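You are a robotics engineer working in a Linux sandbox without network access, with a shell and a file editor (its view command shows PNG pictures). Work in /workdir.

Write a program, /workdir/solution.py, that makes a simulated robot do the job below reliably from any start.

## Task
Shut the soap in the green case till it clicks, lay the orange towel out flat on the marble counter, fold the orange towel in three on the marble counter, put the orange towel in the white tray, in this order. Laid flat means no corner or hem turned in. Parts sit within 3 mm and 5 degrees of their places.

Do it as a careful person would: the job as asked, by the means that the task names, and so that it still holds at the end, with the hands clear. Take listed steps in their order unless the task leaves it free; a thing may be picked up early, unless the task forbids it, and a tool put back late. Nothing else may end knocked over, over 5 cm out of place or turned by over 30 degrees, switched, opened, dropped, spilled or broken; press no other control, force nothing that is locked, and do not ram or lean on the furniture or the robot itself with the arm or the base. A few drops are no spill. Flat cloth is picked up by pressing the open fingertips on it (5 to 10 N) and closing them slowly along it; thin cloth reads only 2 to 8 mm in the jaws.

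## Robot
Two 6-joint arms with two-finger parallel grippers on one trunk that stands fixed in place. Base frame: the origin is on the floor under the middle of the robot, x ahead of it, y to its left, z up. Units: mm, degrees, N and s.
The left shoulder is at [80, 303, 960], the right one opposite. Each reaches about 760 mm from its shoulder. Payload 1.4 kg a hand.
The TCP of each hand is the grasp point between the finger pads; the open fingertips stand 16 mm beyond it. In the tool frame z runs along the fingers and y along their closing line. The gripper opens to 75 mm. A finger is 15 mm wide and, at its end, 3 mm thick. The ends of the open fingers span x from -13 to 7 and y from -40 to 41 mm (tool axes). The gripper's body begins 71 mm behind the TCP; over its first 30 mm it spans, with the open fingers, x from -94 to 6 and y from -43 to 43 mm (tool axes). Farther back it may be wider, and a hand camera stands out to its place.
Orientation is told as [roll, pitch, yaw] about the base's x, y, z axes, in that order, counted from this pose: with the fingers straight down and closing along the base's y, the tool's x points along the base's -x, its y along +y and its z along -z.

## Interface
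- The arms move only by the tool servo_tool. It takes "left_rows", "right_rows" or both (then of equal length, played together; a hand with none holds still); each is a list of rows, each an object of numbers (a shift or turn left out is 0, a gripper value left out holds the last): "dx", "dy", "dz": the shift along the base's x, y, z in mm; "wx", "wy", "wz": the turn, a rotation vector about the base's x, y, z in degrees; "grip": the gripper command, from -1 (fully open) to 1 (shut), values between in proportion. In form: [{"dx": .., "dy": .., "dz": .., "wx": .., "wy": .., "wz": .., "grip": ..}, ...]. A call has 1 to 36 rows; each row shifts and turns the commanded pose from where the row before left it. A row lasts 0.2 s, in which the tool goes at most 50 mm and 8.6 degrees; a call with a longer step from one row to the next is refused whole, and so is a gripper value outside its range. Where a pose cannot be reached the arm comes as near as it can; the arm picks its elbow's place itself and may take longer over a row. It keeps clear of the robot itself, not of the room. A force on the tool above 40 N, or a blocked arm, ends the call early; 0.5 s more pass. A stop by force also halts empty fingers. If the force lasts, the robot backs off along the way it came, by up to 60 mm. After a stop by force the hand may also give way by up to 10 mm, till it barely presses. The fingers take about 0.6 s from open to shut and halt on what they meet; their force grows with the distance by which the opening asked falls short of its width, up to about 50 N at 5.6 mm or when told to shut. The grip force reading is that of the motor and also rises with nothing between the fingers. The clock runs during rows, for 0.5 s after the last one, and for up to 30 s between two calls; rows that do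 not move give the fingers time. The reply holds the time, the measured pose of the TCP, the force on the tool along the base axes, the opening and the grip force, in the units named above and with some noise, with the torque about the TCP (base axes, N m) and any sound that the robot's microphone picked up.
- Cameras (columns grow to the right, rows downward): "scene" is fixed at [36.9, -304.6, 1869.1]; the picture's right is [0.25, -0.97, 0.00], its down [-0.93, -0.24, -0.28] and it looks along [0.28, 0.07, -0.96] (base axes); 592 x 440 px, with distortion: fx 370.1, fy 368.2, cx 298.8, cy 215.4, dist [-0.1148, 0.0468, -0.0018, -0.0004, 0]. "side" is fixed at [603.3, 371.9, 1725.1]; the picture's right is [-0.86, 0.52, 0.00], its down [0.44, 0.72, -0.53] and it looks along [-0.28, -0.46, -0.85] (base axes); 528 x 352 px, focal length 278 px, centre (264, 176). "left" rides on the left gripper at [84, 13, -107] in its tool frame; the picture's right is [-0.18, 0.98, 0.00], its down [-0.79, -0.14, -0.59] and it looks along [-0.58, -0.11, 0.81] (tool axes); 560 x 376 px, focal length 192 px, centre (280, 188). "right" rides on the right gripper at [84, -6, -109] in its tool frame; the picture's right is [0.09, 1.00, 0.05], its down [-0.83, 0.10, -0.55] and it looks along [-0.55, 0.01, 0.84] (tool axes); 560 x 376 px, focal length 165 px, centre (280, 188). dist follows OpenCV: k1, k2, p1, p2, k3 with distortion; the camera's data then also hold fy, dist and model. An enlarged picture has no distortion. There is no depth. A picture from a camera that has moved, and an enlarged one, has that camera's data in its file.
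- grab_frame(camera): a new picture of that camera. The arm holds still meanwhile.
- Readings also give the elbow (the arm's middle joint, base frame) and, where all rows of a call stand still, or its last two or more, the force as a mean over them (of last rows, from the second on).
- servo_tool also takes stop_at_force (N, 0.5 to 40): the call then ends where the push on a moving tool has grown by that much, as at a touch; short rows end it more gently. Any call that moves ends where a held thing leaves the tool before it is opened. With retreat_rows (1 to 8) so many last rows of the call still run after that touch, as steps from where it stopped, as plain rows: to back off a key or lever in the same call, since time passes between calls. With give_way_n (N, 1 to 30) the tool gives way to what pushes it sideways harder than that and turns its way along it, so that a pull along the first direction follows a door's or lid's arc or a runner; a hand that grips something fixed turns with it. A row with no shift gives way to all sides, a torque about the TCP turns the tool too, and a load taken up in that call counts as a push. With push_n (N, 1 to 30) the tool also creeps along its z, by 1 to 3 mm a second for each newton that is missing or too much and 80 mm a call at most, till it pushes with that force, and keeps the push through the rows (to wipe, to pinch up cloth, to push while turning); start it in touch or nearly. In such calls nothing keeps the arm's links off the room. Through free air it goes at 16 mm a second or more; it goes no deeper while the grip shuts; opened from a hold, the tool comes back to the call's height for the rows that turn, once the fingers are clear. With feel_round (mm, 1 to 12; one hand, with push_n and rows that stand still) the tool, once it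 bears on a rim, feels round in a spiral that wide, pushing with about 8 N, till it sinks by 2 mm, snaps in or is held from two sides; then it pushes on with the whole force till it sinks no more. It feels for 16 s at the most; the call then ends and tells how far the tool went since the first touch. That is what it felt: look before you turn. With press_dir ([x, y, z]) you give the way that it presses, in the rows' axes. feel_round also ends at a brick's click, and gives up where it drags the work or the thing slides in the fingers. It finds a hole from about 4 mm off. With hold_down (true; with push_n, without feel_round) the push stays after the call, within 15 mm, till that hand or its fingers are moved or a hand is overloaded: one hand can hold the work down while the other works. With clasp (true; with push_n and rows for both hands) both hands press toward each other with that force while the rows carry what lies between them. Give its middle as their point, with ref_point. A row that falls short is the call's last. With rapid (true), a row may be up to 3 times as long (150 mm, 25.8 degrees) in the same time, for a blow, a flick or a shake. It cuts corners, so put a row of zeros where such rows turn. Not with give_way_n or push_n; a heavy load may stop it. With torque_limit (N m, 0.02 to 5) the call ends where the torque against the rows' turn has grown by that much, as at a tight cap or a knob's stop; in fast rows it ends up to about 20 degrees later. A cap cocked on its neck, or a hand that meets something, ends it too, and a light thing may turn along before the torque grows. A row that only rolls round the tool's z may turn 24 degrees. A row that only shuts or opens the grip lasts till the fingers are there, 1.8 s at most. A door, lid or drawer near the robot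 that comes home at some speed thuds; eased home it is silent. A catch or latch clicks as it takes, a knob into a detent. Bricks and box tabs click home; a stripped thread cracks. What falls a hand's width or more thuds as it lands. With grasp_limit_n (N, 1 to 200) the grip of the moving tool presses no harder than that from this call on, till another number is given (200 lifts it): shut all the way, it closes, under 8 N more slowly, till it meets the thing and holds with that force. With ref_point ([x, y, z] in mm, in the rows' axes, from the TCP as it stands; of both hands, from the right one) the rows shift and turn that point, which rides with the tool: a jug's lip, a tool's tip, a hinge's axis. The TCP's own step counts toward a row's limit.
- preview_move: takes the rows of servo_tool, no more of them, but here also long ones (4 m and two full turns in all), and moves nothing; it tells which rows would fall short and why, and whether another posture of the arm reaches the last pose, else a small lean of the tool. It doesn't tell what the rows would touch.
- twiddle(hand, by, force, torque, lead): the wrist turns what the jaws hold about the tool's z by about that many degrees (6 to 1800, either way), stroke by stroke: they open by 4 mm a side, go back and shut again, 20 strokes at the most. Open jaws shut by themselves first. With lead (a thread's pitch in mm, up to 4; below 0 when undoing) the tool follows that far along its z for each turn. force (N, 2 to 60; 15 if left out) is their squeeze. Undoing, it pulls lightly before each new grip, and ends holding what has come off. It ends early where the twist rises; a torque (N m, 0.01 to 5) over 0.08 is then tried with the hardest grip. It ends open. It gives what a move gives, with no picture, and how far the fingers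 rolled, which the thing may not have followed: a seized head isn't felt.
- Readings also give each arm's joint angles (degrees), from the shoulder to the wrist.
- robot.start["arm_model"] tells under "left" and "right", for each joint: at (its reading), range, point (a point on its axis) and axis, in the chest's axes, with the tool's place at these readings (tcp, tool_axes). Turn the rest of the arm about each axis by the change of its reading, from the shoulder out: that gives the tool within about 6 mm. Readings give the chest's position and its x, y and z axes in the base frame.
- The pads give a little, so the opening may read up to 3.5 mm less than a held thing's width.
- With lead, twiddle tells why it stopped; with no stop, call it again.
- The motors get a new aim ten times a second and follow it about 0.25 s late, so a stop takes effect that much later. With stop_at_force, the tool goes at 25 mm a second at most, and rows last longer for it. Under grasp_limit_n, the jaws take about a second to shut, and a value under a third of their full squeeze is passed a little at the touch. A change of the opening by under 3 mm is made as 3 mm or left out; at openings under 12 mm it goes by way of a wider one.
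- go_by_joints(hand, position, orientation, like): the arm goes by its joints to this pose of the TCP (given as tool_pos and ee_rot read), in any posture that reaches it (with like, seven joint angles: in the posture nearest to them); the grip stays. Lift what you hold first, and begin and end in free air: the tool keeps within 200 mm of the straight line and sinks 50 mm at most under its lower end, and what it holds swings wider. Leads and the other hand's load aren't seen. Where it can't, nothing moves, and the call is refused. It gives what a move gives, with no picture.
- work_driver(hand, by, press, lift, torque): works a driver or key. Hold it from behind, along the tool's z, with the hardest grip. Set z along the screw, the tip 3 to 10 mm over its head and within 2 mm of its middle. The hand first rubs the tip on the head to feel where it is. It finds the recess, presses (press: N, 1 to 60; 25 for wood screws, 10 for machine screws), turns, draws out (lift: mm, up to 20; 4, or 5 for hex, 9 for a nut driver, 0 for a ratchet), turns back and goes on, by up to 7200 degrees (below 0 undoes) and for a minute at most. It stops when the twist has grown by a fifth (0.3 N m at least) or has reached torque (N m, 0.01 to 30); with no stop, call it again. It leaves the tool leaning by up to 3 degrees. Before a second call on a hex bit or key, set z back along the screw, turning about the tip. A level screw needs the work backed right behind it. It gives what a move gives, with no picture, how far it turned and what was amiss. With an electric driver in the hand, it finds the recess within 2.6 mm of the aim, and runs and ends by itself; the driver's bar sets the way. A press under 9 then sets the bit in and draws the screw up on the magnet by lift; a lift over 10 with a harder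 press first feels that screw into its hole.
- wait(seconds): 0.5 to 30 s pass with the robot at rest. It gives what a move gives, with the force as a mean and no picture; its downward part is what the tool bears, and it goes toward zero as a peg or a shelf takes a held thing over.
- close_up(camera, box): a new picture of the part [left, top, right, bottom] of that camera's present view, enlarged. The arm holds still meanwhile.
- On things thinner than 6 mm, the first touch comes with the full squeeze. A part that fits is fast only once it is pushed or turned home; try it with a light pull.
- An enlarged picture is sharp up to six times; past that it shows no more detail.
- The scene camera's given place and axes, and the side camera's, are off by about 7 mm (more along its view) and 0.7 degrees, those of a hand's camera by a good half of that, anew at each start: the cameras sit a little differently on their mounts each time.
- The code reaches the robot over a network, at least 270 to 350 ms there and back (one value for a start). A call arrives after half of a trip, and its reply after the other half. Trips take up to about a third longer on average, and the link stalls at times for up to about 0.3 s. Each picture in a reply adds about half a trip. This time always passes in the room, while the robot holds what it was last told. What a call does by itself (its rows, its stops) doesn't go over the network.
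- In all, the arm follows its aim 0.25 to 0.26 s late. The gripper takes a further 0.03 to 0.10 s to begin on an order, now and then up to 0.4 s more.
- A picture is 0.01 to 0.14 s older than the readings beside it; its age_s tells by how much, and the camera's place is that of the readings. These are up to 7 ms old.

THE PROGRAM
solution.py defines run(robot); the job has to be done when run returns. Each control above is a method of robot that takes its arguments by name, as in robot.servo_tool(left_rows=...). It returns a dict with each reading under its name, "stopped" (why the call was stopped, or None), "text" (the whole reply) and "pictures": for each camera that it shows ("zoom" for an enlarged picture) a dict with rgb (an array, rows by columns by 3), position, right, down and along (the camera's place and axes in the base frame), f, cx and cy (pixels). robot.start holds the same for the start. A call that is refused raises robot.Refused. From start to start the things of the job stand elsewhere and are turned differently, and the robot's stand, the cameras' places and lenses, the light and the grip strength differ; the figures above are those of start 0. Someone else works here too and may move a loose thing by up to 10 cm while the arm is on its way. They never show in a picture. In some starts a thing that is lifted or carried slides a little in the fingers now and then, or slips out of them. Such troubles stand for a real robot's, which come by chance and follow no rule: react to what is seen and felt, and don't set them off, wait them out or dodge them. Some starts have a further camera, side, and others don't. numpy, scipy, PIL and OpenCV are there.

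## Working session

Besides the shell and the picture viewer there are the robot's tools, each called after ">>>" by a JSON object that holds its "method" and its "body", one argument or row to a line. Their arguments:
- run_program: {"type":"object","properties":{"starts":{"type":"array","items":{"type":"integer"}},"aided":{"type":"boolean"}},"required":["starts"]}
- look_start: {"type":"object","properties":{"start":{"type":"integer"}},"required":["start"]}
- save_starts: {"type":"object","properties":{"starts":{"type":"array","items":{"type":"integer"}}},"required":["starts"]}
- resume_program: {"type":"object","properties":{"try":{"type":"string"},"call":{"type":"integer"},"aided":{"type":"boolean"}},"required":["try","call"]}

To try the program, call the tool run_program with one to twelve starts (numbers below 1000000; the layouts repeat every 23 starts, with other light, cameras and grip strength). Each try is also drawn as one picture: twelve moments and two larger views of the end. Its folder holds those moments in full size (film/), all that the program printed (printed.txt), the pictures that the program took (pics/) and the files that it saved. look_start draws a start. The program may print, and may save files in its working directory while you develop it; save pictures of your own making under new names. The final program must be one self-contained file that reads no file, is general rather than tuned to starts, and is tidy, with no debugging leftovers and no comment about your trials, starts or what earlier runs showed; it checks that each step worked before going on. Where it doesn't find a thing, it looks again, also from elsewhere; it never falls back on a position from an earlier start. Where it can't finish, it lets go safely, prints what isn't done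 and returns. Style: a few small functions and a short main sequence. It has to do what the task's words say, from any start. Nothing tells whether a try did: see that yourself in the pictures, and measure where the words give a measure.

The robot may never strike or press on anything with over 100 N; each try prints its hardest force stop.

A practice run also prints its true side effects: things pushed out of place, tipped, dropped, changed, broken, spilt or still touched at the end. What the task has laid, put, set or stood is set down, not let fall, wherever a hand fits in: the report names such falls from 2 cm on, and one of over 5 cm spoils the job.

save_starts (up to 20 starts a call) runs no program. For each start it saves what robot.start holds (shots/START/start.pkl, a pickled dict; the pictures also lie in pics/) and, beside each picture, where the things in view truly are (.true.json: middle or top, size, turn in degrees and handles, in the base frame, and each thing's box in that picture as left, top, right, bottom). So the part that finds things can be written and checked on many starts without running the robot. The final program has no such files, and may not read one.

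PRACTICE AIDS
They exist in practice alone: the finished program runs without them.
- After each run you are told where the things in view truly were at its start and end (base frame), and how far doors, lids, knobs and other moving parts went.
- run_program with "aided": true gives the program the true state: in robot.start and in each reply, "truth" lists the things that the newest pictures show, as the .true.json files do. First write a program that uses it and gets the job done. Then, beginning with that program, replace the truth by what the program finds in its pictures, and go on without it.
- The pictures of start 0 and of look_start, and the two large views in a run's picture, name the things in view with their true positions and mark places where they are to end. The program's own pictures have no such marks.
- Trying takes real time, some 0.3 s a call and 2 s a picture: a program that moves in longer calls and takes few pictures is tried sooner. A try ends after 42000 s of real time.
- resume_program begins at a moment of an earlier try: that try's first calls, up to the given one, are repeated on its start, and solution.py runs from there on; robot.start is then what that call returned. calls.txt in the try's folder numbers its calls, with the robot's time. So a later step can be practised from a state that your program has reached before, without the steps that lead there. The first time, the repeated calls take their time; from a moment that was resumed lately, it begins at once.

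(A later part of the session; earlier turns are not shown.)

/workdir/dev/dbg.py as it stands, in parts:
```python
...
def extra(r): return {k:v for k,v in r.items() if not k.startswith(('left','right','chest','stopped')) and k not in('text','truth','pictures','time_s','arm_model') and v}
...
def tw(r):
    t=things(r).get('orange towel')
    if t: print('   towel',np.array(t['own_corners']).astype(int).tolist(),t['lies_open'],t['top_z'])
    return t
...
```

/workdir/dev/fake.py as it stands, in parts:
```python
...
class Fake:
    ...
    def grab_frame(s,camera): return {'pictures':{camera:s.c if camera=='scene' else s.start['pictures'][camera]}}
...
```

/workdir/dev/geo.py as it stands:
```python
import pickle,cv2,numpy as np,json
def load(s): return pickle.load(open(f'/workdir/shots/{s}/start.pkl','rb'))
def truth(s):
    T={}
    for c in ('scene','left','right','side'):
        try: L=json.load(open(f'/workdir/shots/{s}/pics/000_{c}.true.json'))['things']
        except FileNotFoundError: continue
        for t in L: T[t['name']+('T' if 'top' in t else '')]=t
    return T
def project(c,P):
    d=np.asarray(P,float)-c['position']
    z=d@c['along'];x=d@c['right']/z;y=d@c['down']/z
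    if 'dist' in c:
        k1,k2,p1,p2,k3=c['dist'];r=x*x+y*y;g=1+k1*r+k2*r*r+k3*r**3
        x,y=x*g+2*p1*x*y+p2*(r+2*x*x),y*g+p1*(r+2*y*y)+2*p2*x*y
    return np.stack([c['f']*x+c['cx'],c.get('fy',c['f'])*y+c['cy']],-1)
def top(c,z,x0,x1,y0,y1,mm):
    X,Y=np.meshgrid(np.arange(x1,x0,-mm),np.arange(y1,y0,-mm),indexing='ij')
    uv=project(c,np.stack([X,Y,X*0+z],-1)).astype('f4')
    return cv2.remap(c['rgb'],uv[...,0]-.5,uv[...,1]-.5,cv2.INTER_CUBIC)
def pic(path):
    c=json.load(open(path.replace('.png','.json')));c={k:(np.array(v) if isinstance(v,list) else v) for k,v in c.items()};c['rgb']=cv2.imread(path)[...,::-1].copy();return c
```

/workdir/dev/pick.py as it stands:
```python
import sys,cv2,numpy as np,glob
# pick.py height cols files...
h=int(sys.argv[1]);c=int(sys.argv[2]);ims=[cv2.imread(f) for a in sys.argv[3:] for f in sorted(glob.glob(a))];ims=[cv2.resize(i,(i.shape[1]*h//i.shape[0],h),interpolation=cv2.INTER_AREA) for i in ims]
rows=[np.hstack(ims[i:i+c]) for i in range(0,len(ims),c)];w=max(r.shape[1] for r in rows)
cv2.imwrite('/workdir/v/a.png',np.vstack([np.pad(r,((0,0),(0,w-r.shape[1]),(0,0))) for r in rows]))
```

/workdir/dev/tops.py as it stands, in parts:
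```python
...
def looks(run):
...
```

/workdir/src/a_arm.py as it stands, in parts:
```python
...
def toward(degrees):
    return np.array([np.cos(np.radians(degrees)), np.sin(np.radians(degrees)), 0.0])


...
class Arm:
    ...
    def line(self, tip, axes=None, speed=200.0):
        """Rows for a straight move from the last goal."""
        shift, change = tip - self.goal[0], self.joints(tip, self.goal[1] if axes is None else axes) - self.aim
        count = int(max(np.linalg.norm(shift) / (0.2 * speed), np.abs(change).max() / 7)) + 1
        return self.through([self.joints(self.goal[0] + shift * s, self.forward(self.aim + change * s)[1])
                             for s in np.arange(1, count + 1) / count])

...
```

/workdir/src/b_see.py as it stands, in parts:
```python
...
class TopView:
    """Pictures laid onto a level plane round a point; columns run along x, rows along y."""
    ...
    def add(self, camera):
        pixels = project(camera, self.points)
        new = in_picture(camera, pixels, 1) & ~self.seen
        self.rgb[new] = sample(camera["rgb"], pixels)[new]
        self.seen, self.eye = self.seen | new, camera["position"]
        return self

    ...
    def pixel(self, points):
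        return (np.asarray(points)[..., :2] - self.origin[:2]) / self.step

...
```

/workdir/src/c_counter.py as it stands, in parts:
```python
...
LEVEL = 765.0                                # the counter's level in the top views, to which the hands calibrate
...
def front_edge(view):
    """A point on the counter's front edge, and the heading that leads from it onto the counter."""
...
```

>>> {"method": "run_program", "body": {
  "starts": [142,143,144,145,146,147]
}}

```text
start 142: the program ran to its end; ended at 845 s after 410 calls; force stops 0; side effects: none; picture: runs/090_start142/film.png
truly, at the start (base frame, mm): green soap case middle [502.0, 192.0, 787.0], turned -2.0 degrees; small soap cake middle [384.0, 204.0, 789.0], turned -125.0 degrees; soap case lid middle [578.0, 181.0, 788.0], turned 173.0 degrees; orange towel middle [518.0, -345.0, 792.0], its own corners [[462.0, -267.0, 775.0], [598.0, -324.0, 775.0], [651.0, -324.0, 813.0], [443.0, -434.0, 776.0]], 31% lying open; marble counter top [466.0, 216.0, 772.0], turned -84.0 degrees; white tray top [469.0, 390.0, 776.0], turned 8.0 degrees; white tray middle [469.0, 390.0, 785.0], turned 8.0 degrees; tablet counting tray middle [648.0, -138.0, 777.0], turned -84.0 degrees; blue face flannel middle [600.0, 620.0, 778.0], its own corners [[579.0, 529.0, 775.0], [580.0, 530.0, 781.0], [550.0, 695.0, 781.0], [547.0, 694.0, 775.0]], 56% lying open; soap board middle [497.0, 194.0, 775.0], turned -2.0 degrees; medicine cup middle [664.0, -297.0, 792.0], turned 6.0 degrees
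truly, at the end (base frame, mm): green soap case middle [426.0, 206.0, 787.0], turned 77.0 degrees; small soap cake middle [426.0, 208.0, 794.0], turned -103.0 degrees; soap case lid middle [426.0, 206.0, 800.0], turned 77.0 degrees; orange towel middle [463.0, 389.0, 786.0], its own corners [[348.0, 421.0, 800.0], [364.0, 315.0, 787.0], [585.0, 361.0, 787.0], [583.0, 454.0, 797.0]], 34% lying open; marble counter top [466.0, 216.0, 772.0], turned -84.0 degrees; white tray top [469.0, 390.0, 776.0], turned 8.0 degrees
truly, parts that move: top hearing drawer slides from 0 (shut) to 380 (open) mm: 0 at the start, 0 to 0 on the way, 0 at the end; crusher lever turns from 0 (shut) to 80 (open) degrees: 80 at the start, 80 to 80 on the way, 80 at the end; sunday lid turns from 0 (shut) to 115 (open) degrees: -0 at the start, -0 to -0 on the way, -0 at the end; monday lid turns from 0 (shut) to 115 (open) degrees: -0 at the start, -0 to -0 on the way, -0 at the end; tuesday lid turns from 0 (shut) to 115 (open) degrees: -0 at the start, -0 to -0 on the way, -0 at the end; wednesday lid turns from 0 (shut) to 115 (open) degrees: -0 at the start, -0 to -0 on the way, -0 at the end; thursday lid turns from 0 (shut) to 115 (open) degrees: -0 at the start, -0 to -0 on the way, -0 at the end; friday lid turns from 0 (shut) to 115 (open) degrees: -0 at the start, -0 to -0 on the way, -0 at the end
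Done: shutting the soap in its case
Done: laying the towel flat, folding it and putting it in the tray

start 143: the program ran to its end; ended at 770 s after 388 calls; force stops 0; side effects: none; picture: runs/090_start143/film.png
truly, at the start (base frame, mm): green soap case middle [463.0, 137.0, 774.0], turned 6.0 degrees; small soap cake middle [373.0, 161.0, 776.0], turned -124.0 degrees; soap case lid middle [558.0, 140.0, 775.0], turned -164.0 degrees; orange towel middle [446.0, -393.0, 777.0], its own corners [[384.0, -315.0, 762.0], [524.0, -375.0, 762.0], [597.0, -343.0, 767.0], [364.0, -482.0, 764.0]], 33% lying open; marble counter top [483.0, 144.0, 759.0], turned -92.0 degrees; white tray top [509.0, 324.0, 763.0], turned -4.0 degrees; white tray middle [509.0, 324.0, 771.0], turned -4.0 degrees; tablet counting tray middle [608.0, -235.0, 764.0], turned -111.0 degrees; soap board middle [478.0, 122.0, 762.0], turned -5.0 degrees
truly, at the end (base frame, mm): green soap case middle [463.0, 128.0, 774.0], turned 6.0 degrees; small soap cake middle [463.0, 129.0, 780.0], turned -175.0 degrees; soap case lid middle [463.0, 128.0, 787.0], turned -174.0 degrees; orange towel middle [495.0, 321.0, 773.0], its own corners [[404.0, 386.0, 779.0], [372.0, 287.0, 778.0], [608.0, 252.0, 773.0], [627.0, 357.0, 783.0]], 34% lying open; marble counter top [483.0, 144.0, 759.0], turned -92.0 degrees; white tray top [509.0, 324.0, 763.0], turned -4.0 degrees; grey face flannel middle [442.0, -640.0, 764.0], its own corners [[544.0, -683.0, 762.0], [543.0, -682.0, 768.0], [345.0, -684.0, 768.0], [345.0, -688.0, 762.0]], 55% lying open
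truly, parts that move: top hearing drawer slides from 0 (shut) to 380 (open) mm: 0 at the start, 0 to 0 on the way, 0 at the end; sunday lid turns from 0 (shut) to 115 (open) degrees: -0 at the start, -0 to -0 on the way, -0 at the end; crusher lever turns from 0 (shut) to 80 (open) degrees: 80 at the start, 80 to 80 on the way, 80 at the end; monday lid turns from 0 (shut) to 115 (open) degrees: -0 at the start, -0 to -0 on the way, -0 at the end; tuesday lid turns from 0 (shut) to 115 (open) degrees: -0 at the start, -0 to -0 on the way, -0 at the end; wednesday lid turns from 0 (shut) to 115 (open) degrees: -0 at the start, -0 to -0 on the way, -0 at the end; thursday lid turns from 0 (shut) to 115 (open) degrees: -0 at the start, -0 to -0 on the way, -0 at the end; top tablet drawer slides from 0 (shut) to 380 (open) mm: 39.8 at the start, 39.8 to 39.8 on the way, 39.8 at the end
Done: shutting the soap in its case
Done: laying the towel flat, folding it and putting it in the tray

start 144: the program ran to its end; ended at 735 s after 383 calls; force stops 0; side effects: none; picture: runs/090_start144/film.png
truly, at the start (base frame, mm): green soap case middle [464.0, 105.0, 771.0], turned 171.0 degrees; small soap cake middle [393.0, 95.0, 772.0], turned -1.0 degrees; soap case lid middle [586.0, 174.0, 772.0], turned -53.0 degrees; orange towel middle [474.0, -422.0, 775.0], its own corners [[446.0, -329.0, 759.0], [553.0, -430.0, 759.0], [630.0, -460.0, 762.0], [340.0, -483.0, 761.0]], 35% lying open; marble counter top [480.0, 171.0, 756.0], turned -87.0 degrees; white tray top [485.0, 346.0, 760.0], turned 5.0 degrees; white tray middle [485.0, 346.0, 769.0], turned 5.0 degrees; tablet counting tray middle [644.0, -206.0, 761.0], turned -102.0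 degrees; soap board middle [497.0, 168.0, 759.0], turned 6.0 degrees; rechargeable battery middle [376.0, -103.0, 555.0], turned 155.0 degrees
truly, at the end (base frame, mm): green soap case middle [461.0, 168.0, 771.0], turned 172.0 degrees; small soap cake middle [462.0, 166.0, 778.0], turned 172.0 degrees; soap case lid middle [461.0, 168.0, 784.0], turned -8.0 degrees; orange towel middle [486.0, 332.0, 771.0], its own corners [[603.0, 270.0, 769.0], [613.0, 382.0, 778.0], [369.0, 385.0, 784.0], [367.0, 287.0, 767.0]], 33% lying open; marble counter top [480.0, 171.0, 756.0], turned -87.0 degrees; white tray top [485.0, 346.0, 760.0], turned 5.0 degrees
truly, parts that move: top hearing drawer slides from 0 (shut) to 380 (open) mm: 46.5 at the start, 46.5 to 46.5 on the way, 46.5 at the end; crusher lever turns from 0 (shut) to 80 (open) degrees: 80 at the start, 80 to 80 on the way, 80 at the end; wednesday lid turns from 0 (shut) to 115 (open) degrees: -0 at the start, -0 to -0 on the way, -0 at the end; tuesday lid turns from 0 (shut) to 115 (open) degrees: -0 at the start, -0 to -0 on the way, -0 at the end; thursday lid turns from 0 (shut) to 115 (open) degrees: -0 at the start, -0 to -0 on the way, -0 at the end; monday lid turns from 0 (shut) to 115 (open) degrees: -0 at the start, -0 to -0 on the way, -0 at the end; saturday lid turns from 0 (shut) to 115 (open) degrees: -0 at the start, -0 to -0 on the way, -0 at the end; friday lid turns from 0 (shut) to 115 (open) degrees: -0 at the start, -0 to -0 on the way, -0 at the end
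Done: shutting the soap in its case
Done: laying the towel flat, folding it and putting it in the tray

start 145: the program ran to its end; ended at 1041 s after 507 calls; force stops 0; side effects: none; picture: runs/090_start145/film.png
truly, at the start (base frame, mm): green soap case middle [495.0, 183.0, 777.0], turned -5.0 degrees; small soap cake middle [404.0, 155.0, 779.0], turned 53.0 degrees; soap case lid middle [574.0, 136.0, 778.0], turned 174.0 degrees; orange towel middle [472.0, -388.0, 781.0], its own corners [[418.0, -307.0, 765.0], [550.0, -376.0, 765.0], [631.0, -362.0, 770.0], [387.0, -472.0, 765.0]], 31% lying open; marble counter top [514.0, 201.0, 762.0], turned -92.0 degrees; white tray top [533.0, 382.0, 766.0], turned -2.0 degrees; white tray middle [533.0, 382.0, 774.0], turned -2.0 degrees; soap board middle [502.0, 192.0, 765.0], turned -10.0 degrees; tablet counting tray middle [656.0, -174.0, 767.0], turned -89.0 degrees; medicine cup middle [645.0, -333.0, 782.0], turned -2.0 degrees
truly, at the end (base frame, mm): green soap case middle [504.0, 185.0, 777.0], turned 8.0 degrees; small soap cake middle [505.0, 186.0, 783.0], turned -173.0 degrees; soap case lid middle [504.0, 185.0, 790.0], turned 8.0 degrees; orange towel middle [530.0, 372.0, 776.0], its own corners [[408.0, 429.0, 785.0], [428.0, 323.0, 779.0], [669.0, 321.0, 776.0], [633.0, 426.0, 787.0]], 36% lying open; marble counter top [514.0, 201.0, 762.0], turned -92.0 degrees; white tray top [533.0, 382.0, 766.0], turned -2.0 degrees
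truly, parts that move: crusher lever turns from 0 (shut) to 80 (open) degrees: 80 at the start, 80 to 80 on the way, 80 at the end; top hearing drawer slides from 0 (shut) to 380 (open) mm: 0 at the start, 0 to 0 on the way, 0 at the end; sunday lid turns from 0 (shut) to 115 (open) degrees: -0 at the start, -0 to -0 on the way, -0 at the end; monday lid turns from 0 (shut) to 115 (open) degrees: -0 at the start, -0 to -0 on the way, -0 at the end; tuesday lid turns from 0 (shut) to 115 (open) degrees: -0 at the start, -0 to -0 on the way, -0 at the end; wednesday lid turns from 0 (shut) to 115 (open) degrees: -0 at the start, -0 to -0 on the way, -0 at the end; thursday lid turns from 0 (shut) to 115 (open) degrees: -0 at the start, -0 to -0 on the way, -0 at the end; friday lid turns from 0 (shut) to 115 (open) degrees: -0 at the start, -0 to -0 on the way, -0 at the end
Done: shutting the soap in its case
Done: laying the towel flat, folding it and putting it in the tray

start 146: the program ran to its end; ended at 2281 s after 1001 calls; force stops 0; side effects: wash towel on the floor; picture: runs/090_start146/film.png
truly, at the start (base frame, mm): green soap case middle [470.0, 203.0, 771.0], turned 16.0 degrees; small soap cake middle [368.0, 134.0, 773.0], turned -70.0 degrees; soap case lid middle [556.0, 167.0, 772.0], turned 14.0 degrees; orange towel middle [509.0, -360.0, 775.0], its own corners [[462.0, -275.0, 759.0], [588.0, -353.0, 759.0], [668.0, -367.0, 764.0], [392.0, -440.0, 760.0]], 33% lying open; marble counter top [472.0, 219.0, 756.0], turned -83.0 degrees; white tray top [465.0, 385.0, 760.0], turned 8.0 degrees; white tray middle [465.0, 385.0, 769.0], turned 8.0 degrees; soap board middle [467.0, 200.0, 759.0], turned 12.0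 degrees; blue face flannel middle [599.0, 626.0, 762.0], its own corners [[579.0, 534.0, 759.0], [580.0, 536.0, 765.0], [547.0, 700.0, 765.0], [544.0, 699.0, 759.0]], 56% lying open; tablet counting tray middle [659.0, -135.0, 761.0], turned -60.0 degrees
truly, at the end (base frame, mm): green soap case middle [471.0, 191.0, 771.0], turned 16.0 degrees; small soap cake middle [473.0, 195.0, 778.0], turned -165.0 degrees; soap case lid middle [471.0, 191.0, 784.0], turned 16.0 degrees; orange towel middle [260.0, -182.0, 6.0], its own corners [[190.0, -269.0, 20.0], [221.0, -337.0, -6.0], [397.0, -168.0, -6.0], [313.0, -55.0, 28.0]], 37% lying open; marble counter top [472.0, 219.0, 756.0], turned -83.0 degrees; white tray top [465.0, 385.0, 760.0], turned 8.0 degrees
truly, parts that move: top hearing drawer slides from 0 (shut) to 380 (open) mm: 0 at the start, 0 to 0 on the way, 0 at the end; crusher lever turns from 0 (shut) to 80 (open) degrees: 80 at the start, 80 to 80 on the way, 80 at the end; sunday lid turns from 0 (shut) to 115 (open) degrees: -0 at the start, -0 to -0 on the way, -0 at the end; monday lid turns from 0 (shut) to 115 (open) degrees: -0 at the start, -0 to -0 on the way, -0 at the end; tuesday lid turns from 0 (shut) to 115 (open) degrees: -0 at the start, -0 to -0 on the way, -0 at the end; wednesday lid turns from 0 (shut) to 115 (open) degrees: -0 at the start, -0 to -0 on the way, -0 at the end; thursday lid turns from 0 (shut) to 115 (open) degrees: -0 at the start, -0 to -0 on the way, -0 at the end; friday lid turns from 0 (shut) to 115 (open) degrees: -0 at the start, -0 to -0 on the way, -0 at the end
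Done: shutting the soap in its case
Stopped: the towel does not lie flat. Not done: laying the towel flat, folding it and putting it in the tray.

start 147: the program ran to its end; ended at 1149 s after 581 calls; force stops 0; side effects: none; picture: runs/090_start147/film.png
truly, at the start (base frame, mm): green soap case middle [417.0, 57.0, 783.0], turned -83.0 degrees; small soap cake middle [336.0, 73.0, 785.0], turned 16.0 degrees; soap case lid middle [496.0, 115.0, 784.0], turned -173.0 degrees; orange towel middle [466.0, -431.0, 788.0], its own corners [[406.0, -355.0, 771.0], [543.0, -411.0, 771.0], [584.0, -390.0, 805.0], [386.0, -519.0, 774.0]], 31% lying open; marble counter top [424.0, 113.0, 768.0], turned -85.0 degrees; white tray top [427.0, 284.0, 772.0], turned 5.0 degrees; white tray middle [427.0, 284.0, 781.0], turned 5.0 degrees; blue face flannel middle [559.0, 517.0, 774.0], its own corners [[538.0, 426.0, 771.0], [538.0, 428.0, 777.0], [509.0, 593.0, 777.0], [506.0, 592.0, 771.0]], 56% lying open; soap board middle [413.0, 105.0, 771.0], turned 7.0 degrees; tablet counting tray middle [618.0, -238.0, 773.0], turned -80.0 degrees; comb middle [636.0, 323.0, 771.0], turned -77.0 degrees; rechargeable battery middle [310.0, -167.0, 567.0], turned 158.0 degrees; rechargeable battery middle [297.0, -121.0, 567.0], turned -135.0 degrees; top hearing drawer middle [406.0, -104.0, 586.0], slid to 69.6 (shut 0.0, open 380.0); rechargeable battery middle [298.0, -77.0, 567.0], turned -67.0 degrees; top tablet drawer middle [435.0, 330.0, 586.0], slid to 0.0 (shut 0.0, open 380.0)
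truly, at the end (base frame, mm): green soap case middle [424.0, 105.0, 783.0], turned -82.0 degrees; small soap cake middle [422.0, 105.0, 790.0], turned 99.0 degrees; soap case lid middle [424.0, 105.0, 796.0], turned -82.0 degrees; orange towel middle [411.0, 275.0, 782.0], its own corners [[529.0, 239.0, 781.0], [535.0, 339.0, 781.0], [304.0, 332.0, 792.0], [314.0, 212.0, 781.0]], 37% lying open; marble counter top [424.0, 113.0, 768.0], turned -85.0 degrees; white tray top [427.0, 284.0, 772.0], turned 5.0 degrees; folded glasses middle [329.0, 868.0, 789.0], turned -45.0 degrees
truly, parts that move: top hearing drawer slides from 0 (shut) to 380 (open) mm: 69.6 at the start, 69.6 to 69.6 on the way, 69.6 at the end; top tablet drawer slides from 0 (shut) to 380 (open) mm: 0 at the start, 0 to 0 on the way, 0 at the end; crusher lever turns from 0 (shut) to 80 (open) degrees: 80 at the start, 80 to 80 on the way, 80 at the end; saturday lid turns from 0 (shut) to 115 (open) degrees: -0 at the start, -0 to -0 on the way, -0 at the end; water thermometer power button slides from 0 (shut) to 3 (open) mm: -0 at the start, -0 to -0 on the way, -0 at the end; main top cupboard door turns from 0 (shut) to 100 (open) degrees: 0 at the start, 0 to 0 on the way, 0 at the end; sunday lid turns from 0 (shut) to 115 (open) degrees: -0 at the start, -0 to -0 on the way, -0 at the end; friday lid turns from 0 (shut) to 115 (open) degrees: -0 at the start, -0 to -0 on the way, -0 at the end
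Done: shutting the soap in its case
Done: laying the towel flat, folding it and putting it in the tray
```

```bash
cd /workdir; cat dev/tops.py; cd dev; python tops.py 090_start146 240 7 0 28 || python tops.py ../runs/090_start146 240 7 0 28
```

```text
"""tops.py RUNDIR width cols [first last]: top views of each look of an unaided run -> v/a.png"""
import sys,glob,re; sys.path[:0]=['/workdir/dev','/workdir/src']
from b_see import *
from geo import pic
def looks(run):
    fs=sorted(glob.glob(f'/workdir/runs/{run}/pics/*.png'),key=lambda f:int(f.split('/')[-1].split('_')[0]))
    out=[]
    for f in fs:
        k=f.split('_')[-1][:-4];n=int(f.split('/')[-1].split('_')[0])
        if n==0: continue
        if k=='scene': out.append([n,f,[],''])
        elif k=='zoom' and not out[-1][3]: out[-1][2].append(f)
        elif k in('left','right'): out[-1][3]+=k[0].upper()
    return [o for o in out if o[2]]
if __name__=='__main__':
    L=looks(sys.argv[1]);w=int(sys.argv[2]);c=int(sys.argv[3]);a,b=(int(x) for x in sys.argv[4:6]) if len(sys.argv)>4 else (2,999)
    ims=[]
    for i,(n,f,zs,hs) in list(enumerate(L))[a:b]:
        v=TopView([500,-100,765],(230,380),1.5)
        for z in zs[:4]: v.add(pic(z))
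        v.add(pic(f));im=v.rgb.astype('u1').transpose(1,0,2)[::-1,::-1,::-1];im=cv2.resize(im,(w,w*im.shape[0]//im.shape[1]),interpolation=cv2.INTER_AREA)
        cv2.putText(im,f'{i} {hs}',(3,14),0,.5,(255,0,0),2);ims.append(im)
    ims+=[ims[0]*0]*(-len(ims)%c)
    cv2.imwrite('/workdir/v/a.png',np.vstack([np.hstack(ims[i:i+c]) for i in range(0,len(ims),c)]));print(len(L))
73
```

View /workdir/v/a.png

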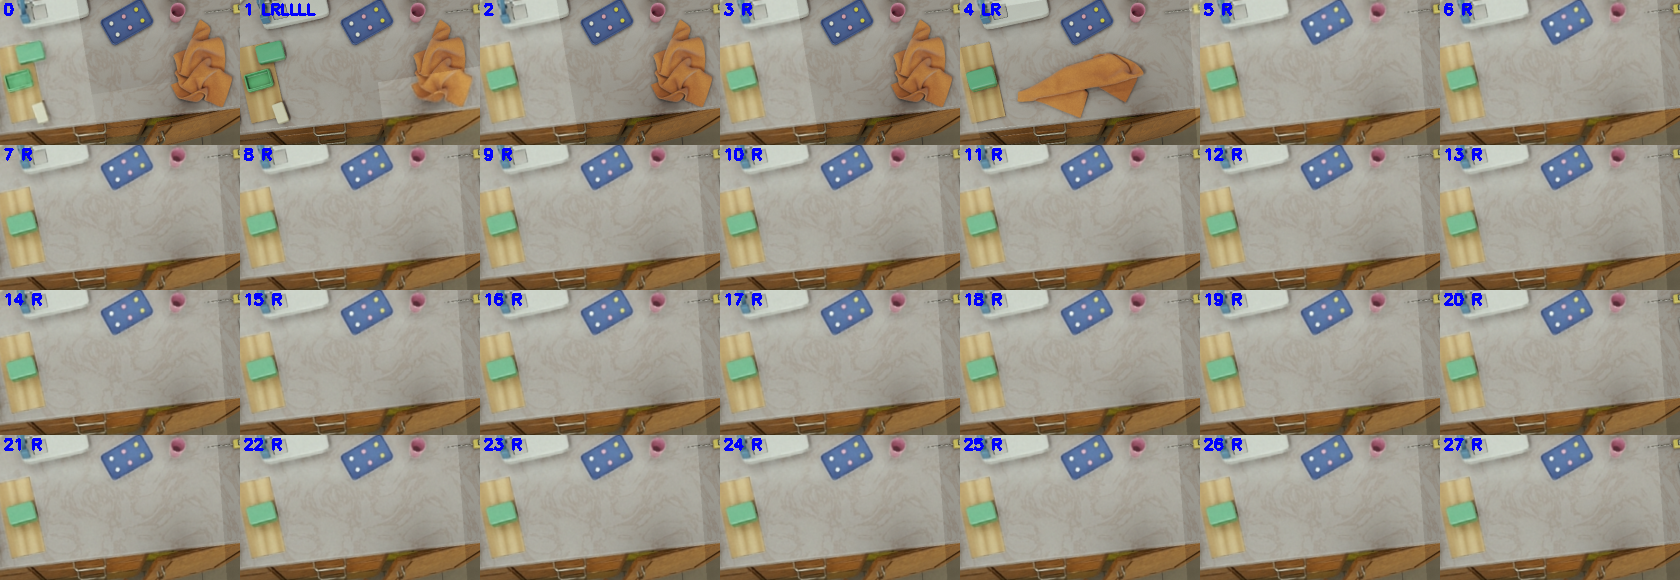

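```bash
cd /workdir; python - <<'E'
import sys;sys.path.insert(0,'dev')
L=[l.split() for l in open('runs/090_start146/calls.txt') if l[0].isdigit()]
p=0
for l in L[95:175]:
    t=float(l[1]);print(f'{l[0]}:{l[3][0]}{t-p:.1f}',end=' ');p=t
from tops import looks
print([(o[0],len(o[2]),o[3]) for o in looks('090_start146')[:8]])
E
ls runs/090_start146/pics/*.png | sed 's/.*\///' | sort -n | sed -n 48,75p | tr '\n' ' '
```

```text
96:g195.3 97:c0.6 98:s1.7 99:s1.2 100:s1.2 101:s1.2 102:s1.2 103:s1.3 104:s1.2 105:s1.2 106:s1.9 107:s1.4 108:c0.3 109:s2.2 110:s1.2 111:s1.3 112:c0.3 113:s1.3 114:s1.2 115:s1.2 116:s1.3 117:s1.2 118:s1.2 119:s1.2 120:c0.4 121:s1.4 122:s1.2 123:s1.2 124:s1.3 125:s1.2 126:s1.2 127:s1.2 128:s1.3 129:s1.2 130:s1.2 131:s1.2 132:s1.3 133:s2.2 134:s2.0 135:s4.2 136:s1.9 137:s1.2 138:s1.2 139:s1.2 140:s1.3 141:s1.3 142:s1.2 143:s2.2 144:s1.2 145:s1.3 146:s1.8 147:s7.4 148:g0.3 149:c0.5 150:c0.5 151:c0.4 152:c0.5 153:g0.5 154:g0.5 155:c0.6 156:c0.5 157:c0.5 158:c0.5 159:s10.2 160:g0.3 161:s1.4 162:s1.2 163:s1.3 164:s1.6 165:s3.0 166:s2.0 167:s4.4 168:s4.0 169:s4.4 170:s1.4 171:s1.7 172:s5.8 173:g0.3 174:c0.5 175:c0.5 [(3, 4, ''), (8, 6, 'LRLLLL'), (175, 4, ''), (181, 4, 'R'), (202, 4, 'LR'), (236, 2, 'R'), (250, 2, 'R'), (262, 2, 'R')]
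131_zoom.png 135_zoom.png 144_zoom.png 175_scene.png 176_zoom.png 177_zoom.png 178_zoom.png 179_zoom.png 180_scene.png 181_scene.png 182_zoom.png 183_zoom.png 184_zoom.png 185_zoom.png 187_right.png 202_scene.png 203_zoom.png 204_zoom.png 205_zoom.png 206_zoom.png 208_left.png 214_right.png 236_scene.png 237_zoom.png 238_zoom.png 240_right.png 250_scene.png 251_zoom.png 
```

```bash
cd /workdir; cat > dev/calls.py <<'E'
import sys
L=[l.split() for l in open(f'/workdir/runs/{sys.argv[1]}/calls.txt') if l[0].isdigit()]
a,b=map(int,sys.argv[2:4])
print(*[f'{l[0]}:{l[3][0]}{float(l[1])-float(k[1]):.1f}' for k,l in zip(L[a-2:b],L[a-1:b])])
E
python dev/calls.py 090_start146 173 215; python dev/pick.py 376 3 runs/090_start146/pics/{208_left,214_right,236_scene}.png
```

```text
173:g0.3 174:c0.5 175:c0.5 176:c0.5 177:c0.4 178:s6.0 179:g0.3 180:s1.5 181:s1.4 182:s6.8 183:s7.2 184:g0.3 185:s1.5 186:s1.2 187:s1.3 188:s1.6 189:s7.4 190:s1.6 191:s4.4 192:s1.0 193:s1.1 194:s1.0 195:s1.0 196:s1.0 197:s1.1 198:s2.2 199:s3.0 200:s1.2 201:s1.5 202:s1.6 203:s6.6 204:g0.3 205:c0.5 206:c0.5 207:s13.8 208:g0.3 209:s1.4 210:s1.2 211:s1.4 212:s1.6 213:s1.8 214:s1.4 215:s1.6
```

View /workdir/v/a.png

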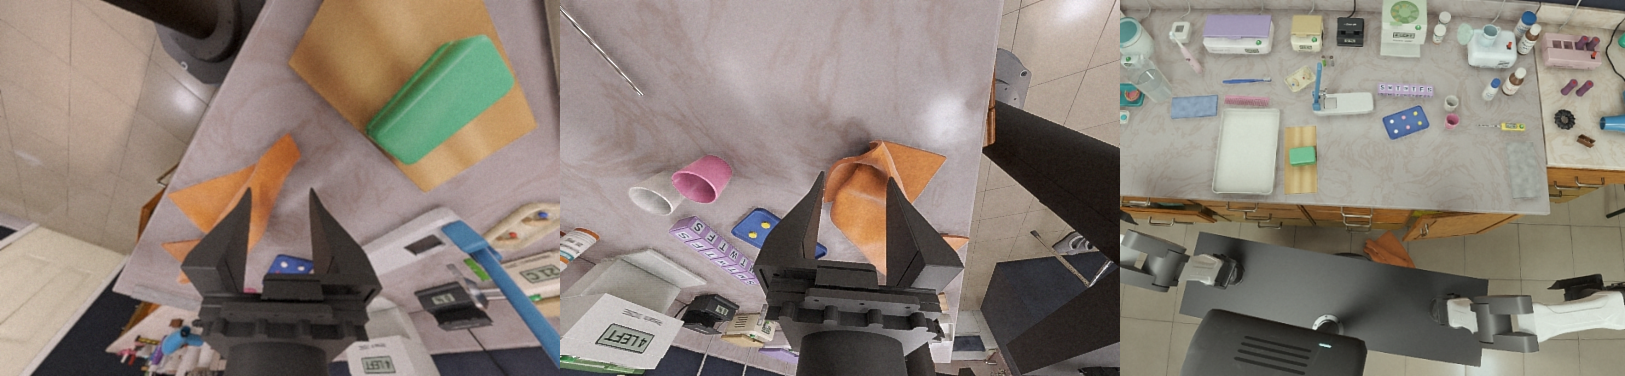

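```bash
cd /workdir; cp solution.py build_090.py; cat > dev/peek.py <<'E'
import sys; sys.path[:0]=['/workdir/dev']
import dbg,cv2
def run(robot):
    s=robot.start
    print(s['stopped'],[(s[k+'_gripper_width'],s[k+'_grasp_force'],s[k+'_tool_pos']) for k in('left','right')],dbg.extra(s))
    for c in('scene','side','left','right'):
        try: r=robot.grab_frame(camera=c)
        except Exception: continue
        cv2.imwrite(f'p_{c}.png',r['pictures'][c]['rgb'][...,::-1])
        if c=='scene': dbg.tw(r)
E
cp dev/peek.py solution.py
```

```text
(no output)
```

>>> {"method": "resume_program", "body": {
  "try": "090_start146",
  "call": 197,
  "aided": true
}}

```text
start 146: the program ran to its end; ended at 371 s after 4 calls; force stops 0; side effects: wash towel is still touched; picture: runs/091_start146/film.png
truly, at the start (base frame, mm): green soap case middle [470.0, 203.0, 771.0], turned 16.0 degrees; small soap cake middle [368.0, 134.0, 773.0], turned -70.0 degrees; soap case lid middle [556.0, 167.0, 772.0], turned 14.0 degrees; orange towel middle [509.0, -360.0, 775.0], its own corners [[462.0, -275.0, 759.0], [588.0, -353.0, 759.0], [668.0, -367.0, 764.0], [392.0, -440.0, 760.0]], 33% lying open; marble counter top [472.0, 219.0, 756.0], turned -83.0 degrees; white tray top [465.0, 385.0, 760.0], turned 8.0 degrees; white tray middle [465.0, 385.0, 769.0], turned 8.0 degrees; soap board middle [467.0, 200.0, 759.0], turned 12.0 degrees; blue face flannel middle [599.0, 626.0, 762.0], its own corners [[579.0, 534.0, 759.0], [580.0, 536.0, 765.0], [547.0, 700.0, 765.0], [544.0, 699.0, 759.0]], 56% lying open; tablet counting tray middle [659.0, -135.0, 761.0], turned -60.0 degrees
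truly, at the end (base frame, mm): green soap case middle [471.0, 191.0, 771.0], turned 16.0 degrees; soap case lid middle [471.0, 191.0, 784.0], turned 16.0 degrees; orange towel middle [454.0, -108.0, 1001.0], its own corners [[449.0, 16.0, 870.0], [524.0, -240.0, 1028.0], [412.0, -244.0, 930.0], [389.0, 108.0, 1017.0]], 23% lying open; marble counter top [472.0, 219.0, 756.0], turned -83.0 degrees; white tray top [465.0, 385.0, 760.0], turned 8.0 degrees; crusher lever middle [673.0, 163.0, 900.0], turned to 80.0 degrees (shut 0.0, open 80.0); soap board middle [467.0, 200.0, 759.0], turned 12.0 degrees; medicine cup middle [680.0, -290.0, 776.0], turned 7.0 degrees; tablet counting tray middle [659.0, -135.0, 761.0], turned -60.0 degrees; tablet crusher middle [689.0, 92.0, 789.0], turned 13.0 degrees; medicine cup middle [750.0, -282.0, 776.0], turned 7.0 degrees; grey face flannel middle [555.0, -562.0, 762.0], its own corners [[662.0, -588.0, 759.0], [661.0, -587.0, 765.0], [466.0, -620.0, 765.0], [466.0, -624.0, 759.0]], 55% lying open; white tray middle [465.0, 385.0, 769.0], turned 8.0 degrees; saline bottle cap middle [816.0, -415.0, 850.0], turned -83.0 degrees; saturday lid middle [789.0, -201.0, 780.0], turned to -0.0 degrees (shut 0.0, open 115.0); friday lid middle [786.0, -173.0, 780.0], turned to -0.0 degrees (shut 0.0, open 115.0)
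truly, parts that move: top hearing drawer slides from 0 (shut) to 380 (open) mm: 0 at the start, 0 to 0 on the way, 0 at the end; crusher lever turns from 0 (shut) to 80 (open) degrees: 80 at the start, 80 to 80 on the way, 80 at the end; sunday lid turns from 0 (shut) to 115 (open) degrees: -0 at the start, -0 to -0 on the way, -0 at the end; monday lid turns from 0 (shut) to 115 (open) degrees: -0 at the start, -0 to -0 on the way, -0 at the end; tuesday lid turns from 0 (shut) to 115 (open) degrees: -0 at the start, -0 to -0 on the way, -0 at the end; wednesday lid turns from 0 (shut) to 115 (open) degrees: -0 at the start, -0 to -0 on the way, -0 at the end; thursday lid turns from 0 (shut) to 115 (open) degrees: -0 at the start, -0 to -0 on the way, -0 at the end; friday lid turns from 0 (shut) to 115 (open) degrees: -0 at the start, -0 to -0 on the way, -0 at the end
None [(5.2, 59.0, [418.2, 98.7, 1046.0]), (5.4, 58.9, [464.0, -291.0, 1046.3])] {}
   towel [[451, 16, 870], [524, -240, 1028], [413, -245, 930], [389, 108, 1017]] 0.23 1055.0
```

>>> {"method": "resume_program", "body": {
  "try": "090_start146",
  "call": 199,
  "aided": true
}}

```text
start 146: the program ran to its end; ended at 376 s after 4 calls; force stops 0; side effects: wash towel is still touched; picture: runs/092_start146/film.png
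truly, at the start (base frame, mm): green soap case middle [470.0, 203.0, 771.0], turned 16.0 degrees; small soap cake middle [368.0, 134.0, 773.0], turned -70.0 degrees; soap case lid middle [556.0, 167.0, 772.0], turned 14.0 degrees; orange towel middle [509.0, -360.0, 775.0], its own corners [[462.0, -275.0, 759.0], [588.0, -353.0, 759.0], [668.0, -367.0, 764.0], [392.0, -440.0, 760.0]], 33% lying open; marble counter top [472.0, 219.0, 756.0], turned -83.0 degrees; white tray top [465.0, 385.0, 760.0], turned 8.0 degrees; white tray middle [465.0, 385.0, 769.0], turned 8.0 degrees; soap board middle [467.0, 200.0, 759.0], turned 12.0 degrees; blue face flannel middle [599.0, 626.0, 762.0], its own corners [[579.0, 534.0, 759.0], [580.0, 536.0, 765.0], [547.0, 700.0, 765.0], [544.0, 699.0, 759.0]], 56% lying open; tablet counting tray middle [659.0, -135.0, 761.0], turned -60.0 degrees
truly, at the end (base frame, mm): green soap case middle [471.0, 191.0, 771.0], turned 16.0 degrees; soap case lid middle [471.0, 191.0, 784.0], turned 16.0 degrees; orange towel middle [392.0, -146.0, 766.0], its own corners [[486.0, 17.0, 759.0], [467.0, -322.0, 796.0], [320.0, -293.0, 690.0], [317.0, 63.0, 771.0]], 53% lying open; marble counter top [472.0, 219.0, 756.0], turned -83.0 degrees; white tray top [465.0, 385.0, 760.0], turned 8.0 degrees; soap board middle [467.0, 200.0, 759.0], turned 12.0 degrees; grey face flannel middle [555.0, -562.0, 762.0], its own corners [[662.0, -588.0, 759.0], [661.0, -587.0, 765.0], [466.0, -620.0, 765.0], [466.0, -624.0, 759.0]], 55% lying open; medicine cup middle [680.0, -290.0, 776.0], turned 7.0 degrees; top hearing drawer middle [529.0, 9.0, 574.0], slid to 0.0 (shut 0.0, open 380.0); tablet counting tray middle [659.0, -135.0, 761.0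], turned -60.0 degrees; tablet crusher middle [689.0, 92.0, 789.0], turned 13.0 degrees; medicine cup middle [750.0, -282.0, 776.0], turned 7.0 degrees; water thermometer middle [701.0, -468.0, 763.0], turned -83.0 degrees; crusher lever middle [673.0, 163.0, 900.0], turned to 80.0 degrees (shut 0.0, open 80.0); white tray middle [465.0, 385.0, 769.0], turned 8.0 degrees; main top cupboard door middle [395.0, -440.0, 405.0], turned to 7.8 degrees (shut 0.0, open 100.0)
truly, parts that move: crusher lever turns from 0 (shut) to 80 (open) degrees: 80 at the start, 80 to 80 on the way, 80 at the end; saturday lid turns from 0 (shut) to 115 (open) degrees: -0 at the start, -0 to -0 on the way, -0 at the end; friday lid turns from 0 (shut) to 115 (open) degrees: -0 at the start, -0 to -0 on the way, -0 at the end; thursday lid turns from 0 (shut) to 115 (open) degrees: -0 at the start, -0 to -0 on the way, -0 at the end; top hearing drawer slides from 0 (shut) to 380 (open) mm: 0 at the start, 0 to 0 on the way, 0 at the end; water thermometer power button slides from 0 (shut) to 3 (open) mm: -0 at the start, -0 to -0 on the way, -0 at the end; main top cupboard door turns from 0 (shut) to 100 (open) degrees: 7.8 at the start, 7.8 to 7.8 on the way, 7.8 at the end
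None [(5.1, 59.0, [352.3, 49.1, 791.9]), (5.3, 58.9, [399.2, -327.3, 792.6])] {}
   towel [[486, 17, 759], [467, -322, 796], [321, -293, 689], [317, 63, 771]] 0.52 798.0
```

```bash
cd /workdir; cat src/b_see.py | sed -n 1,135p; grep -l front_edge dev/*.py; cd dev; cat > t101.py <<'E'
import sys; sys.path[:0]=['/workdir/dev','/workdir/src']
from g_main import *
from geo import pic
import dbg
v=TopView([500, 0, LEVEL], (420, 1000), 3).add(pic('/workdir/runs/090_start146/pics/003_scene.png'))
o,a=front_edge(v);print(o,a,(np.array([472,219,765])-o)@toward(a))
im=v.rgb.astype('u1').copy();cv2.line(im,*[tuple(v.pixel(o+s*toward(a+90)).astype(int).tolist()) for s in(-900,900)],(255,0,0),1)
cv2.imwrite('/workdir/v/a.png',cv2.resize(im.transpose(1,0,2)[::-1,::-1,::-1],None,fx=2,fy=2))
E
python t101.py
```

```text
from a_arm import *


# ---------------------------------------------------------------- pictures

def project(camera, points):
    """Pixel coordinates of points in the base frame."""
    local = (np.asarray(points, float) - camera["position"]) @ camera_axes(camera)
    x, y = (local[..., i] / np.maximum(local[..., 2], 1.0) for i in (0, 1))
    if "dist" in camera:
        k1, k2, p1, p2, k3 = camera["dist"]
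        r = np.minimum(x * x + y * y, 2.0)
        gain = 1 + k1 * r + k2 * r**2 + k3 * r**3
        x, y = x * gain + 2 * p1 * x * y + p2 * (r + 2 * x * x), y * gain + p1 * (r + 2 * y * y) + 2 * p2 * x * y
    return np.stack([camera["f"] * x + camera["cx"], camera.get("fy", camera["f"]) * y + camera["cy"]], -1) - 0.5


def camera_axes(camera):
    return np.column_stack([camera["right"], camera["down"], camera["along"]])


def sample(image, pixels):
    pixels = np.asarray(pixels, np.float32)
    return cv2.remap(image, pixels[..., 0], pixels[..., 1], cv2.INTER_LINEAR, borderMode=cv2.BORDER_REPLICATE)


def in_picture(camera, pixels, margin=0):
    return np.all((pixels >= margin) & (pixels <= np.array(camera["rgb"].shape[1::-1]) - 1 - margin), -1)


class TopView:
    """Pictures laid onto a level plane round a point; columns run along x, rows along y."""

    def __init__(self, middle, half, step):
        self.origin, self.step = np.asarray(middle, float) - np.r_[np.broadcast_to(half, 2), 0], step
        columns, rows = (2 * np.broadcast_to(half, 2) / step).astype(int)
        self.points = self.place(np.stack(np.meshgrid(np.arange(columns), np.arange(rows)), -1))
        self.rgb = np.zeros((rows, columns, 3), np.float32)
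        self.seen = np.zeros((rows, columns), bool)

    def add(self, camera):
        pixels = project(camera, self.points)
        new = in_picture(camera, pixels, 1) & ~self.seen
        self.rgb[new] = sample(camera["rgb"], pixels)[new]
        self.seen, self.eye = self.seen | new, camera["position"]
        return self

    def place(self, pixels):
        pixels = np.asarray(pixels, float)
        return self.origin + self.step * np.concatenate([pixels, 0 * pixels[..., :1]], -1)

    def lowered(self, place, level):
        """Where a point at this level lies that shows at this place in the view."""
        ray = np.r_[place[:2], self.origin[2]] - self.eye
        return self.eye + ray * (level - self.eye[2]) / ray[2]

    def pixel(self, points):
        return (np.asarray(points)[..., :2] - self.origin[:2]) / self.step

    def under_towel(self, close):
        """Where in this view the towel of a closer view lies, with a margin."""
        return grown(sample(np.uint8(close.towel), close.pixel(self.points)) > 0, 4)


def survey(robot, middle, half, step=1.0):
    """A sharp top view, pieced together from close-ups of the scene camera."""
    view, scene = TopView(middle, half, step), robot.start["pictures"]["scene"]
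    size = np.array(scene["rgb"].shape[1::-1], float)
    tile = 0.9 * size * min(1.0, step * scene["f"] / np.linalg.norm(scene["position"] - middle))
    pixels = project(scene, view.points[::8, ::8]).reshape(-1, 2)
    pixels = pixels[in_picture(scene, pixels)]
    if len(pixels) == 0:
        return view
    low, high = np.maximum(pixels.min(0) - 4, 0), np.minimum(pixels.max(0) + 4, size)
    tile = (high - low) / np.ceil((high - low) / tile - 0.15).clip(1)
    for cell in np.unique((pixels - low) // tile, axis=0):
        box = np.r_[np.maximum(low + cell * tile - 3, 0), np.minimum(low + (cell + 1) * tile + 3, size)]
        view.add(robot.close_up(camera="scene", box=box.tolist())["pictures"]["zoom"])
    return view


def blur(image, sigma):
    return cv2.GaussianBlur(np.asarray(image, np.float32), (0, 0), sigma)


def grown(mask, radius):
    """The mask grown by so many pixels; shrunk if the radius is negative."""
    if radius < 0:
        return ~grown(~mask, -radius)
    return cv2.distanceTransform((~mask).astype(np.uint8), cv2.DIST_L2, 5) <= radius


def blobs(mask, least=1):
    """The connected parts of a mask with at least so many pixels, largest first."""
    _, labels, stats, _ = cv2.connectedComponentsWithStats(mask.astype(np.uint8))
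    return [labels == i for i in 1 + np.argsort(-stats[1:, 4]) if stats[i, 4] >= least]


def outline(mask):
    contours, _ = cv2.findContours(mask.astype(np.uint8), cv2.RETR_EXTERNAL, cv2.CHAIN_APPROX_NONE)
    return max(contours, key=len)[:, 0].astype(np.float32)


def shades(rgb, where=None):
    """Brightness, redness (against green) and yellowness (green against blue), as logs relative to the marble."""
    logs = np.log(blur(rgb, 0.7) + 6)
    values = np.stack([logs.max(-1), logs[..., 0] - logs[..., 1], logs[..., 1] - logs[..., 2]], -1)
    pale = values.reshape(-1, 3)[::7] if where is None else values[where][::7]
    pale = pale[(np.abs(pale[:, 1] - 0.05) < 0.3) & (pale[:, 1] + pale[:, 2] < 0.5)]
    if len(pale) > 20:
        values -= np.median(pale[pale[:, 0] > np.percentile(pale[:, 0], 95) - 0.45], 0)
    return np.moveaxis(values, -1, 0)


def veins(view):
    """The marble's pattern in a top view, and where bare marble shows."""
    bright, red, yellow = shades(view.rgb, view.seen)
    bare = grown(view.seen & (bright > -0.6) & (np.abs(red) < 0.13) & (np.abs(yellow) < 0.2), -3)
    weight, tint = bare.astype(np.float32), red + yellow - 0.5 * bright
    fine, coarse = (blur(tint * weight, s) / (blur(weight, s) + 1e-3) for s in (1.2, 5.0))
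    return np.clip(fine - coarse, -0.05, 0.05) * weight, bare


def moved_camera(camera, position, axes):
    return dict(camera, position=position, right=axes[:, 0], down=axes[:, 1], along=axes[:, 2])


def match_veins(camera, chart, middle, search):
    """Pairs of places on the chart and pixels of the camera that show the same veins."""
    view, half = TopView(middle, 220, chart.step).add(camera), 18
    pattern, bare = veins(view)
    cover = cv2.blur(bare.astype(np.float32), (2 * half, 2 * half))
    padded, places, pixels = np.pad(chart.pattern, search + half), [], []
    for row in range(half, len(pattern) - half, half):
        for column in range(half, len(pattern) - half, half):
dev/t19.py
dev/t60.py
[333.6 -21.3 765. ] 6.5 164.74485767416175
```

View /workdir/v/a.png

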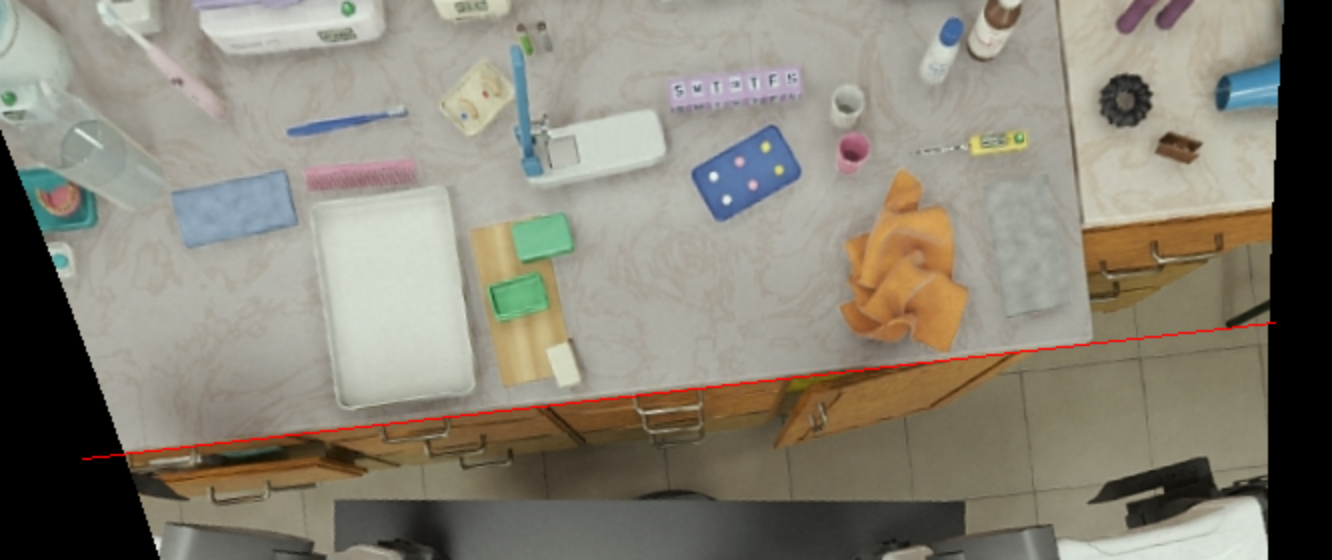

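```bash
cd /workdir; ls runs/092_start146/; python dev/pick.py 376 3 runs/091_start146/p_{scene,left,right}.png runs/092_start146/p_{scene,left,right}.png
```

```text
calls.txt
film
film.png
p_left.png
p_right.png
p_scene.png
p_side.png
pics
printed.txt
solution.py
```

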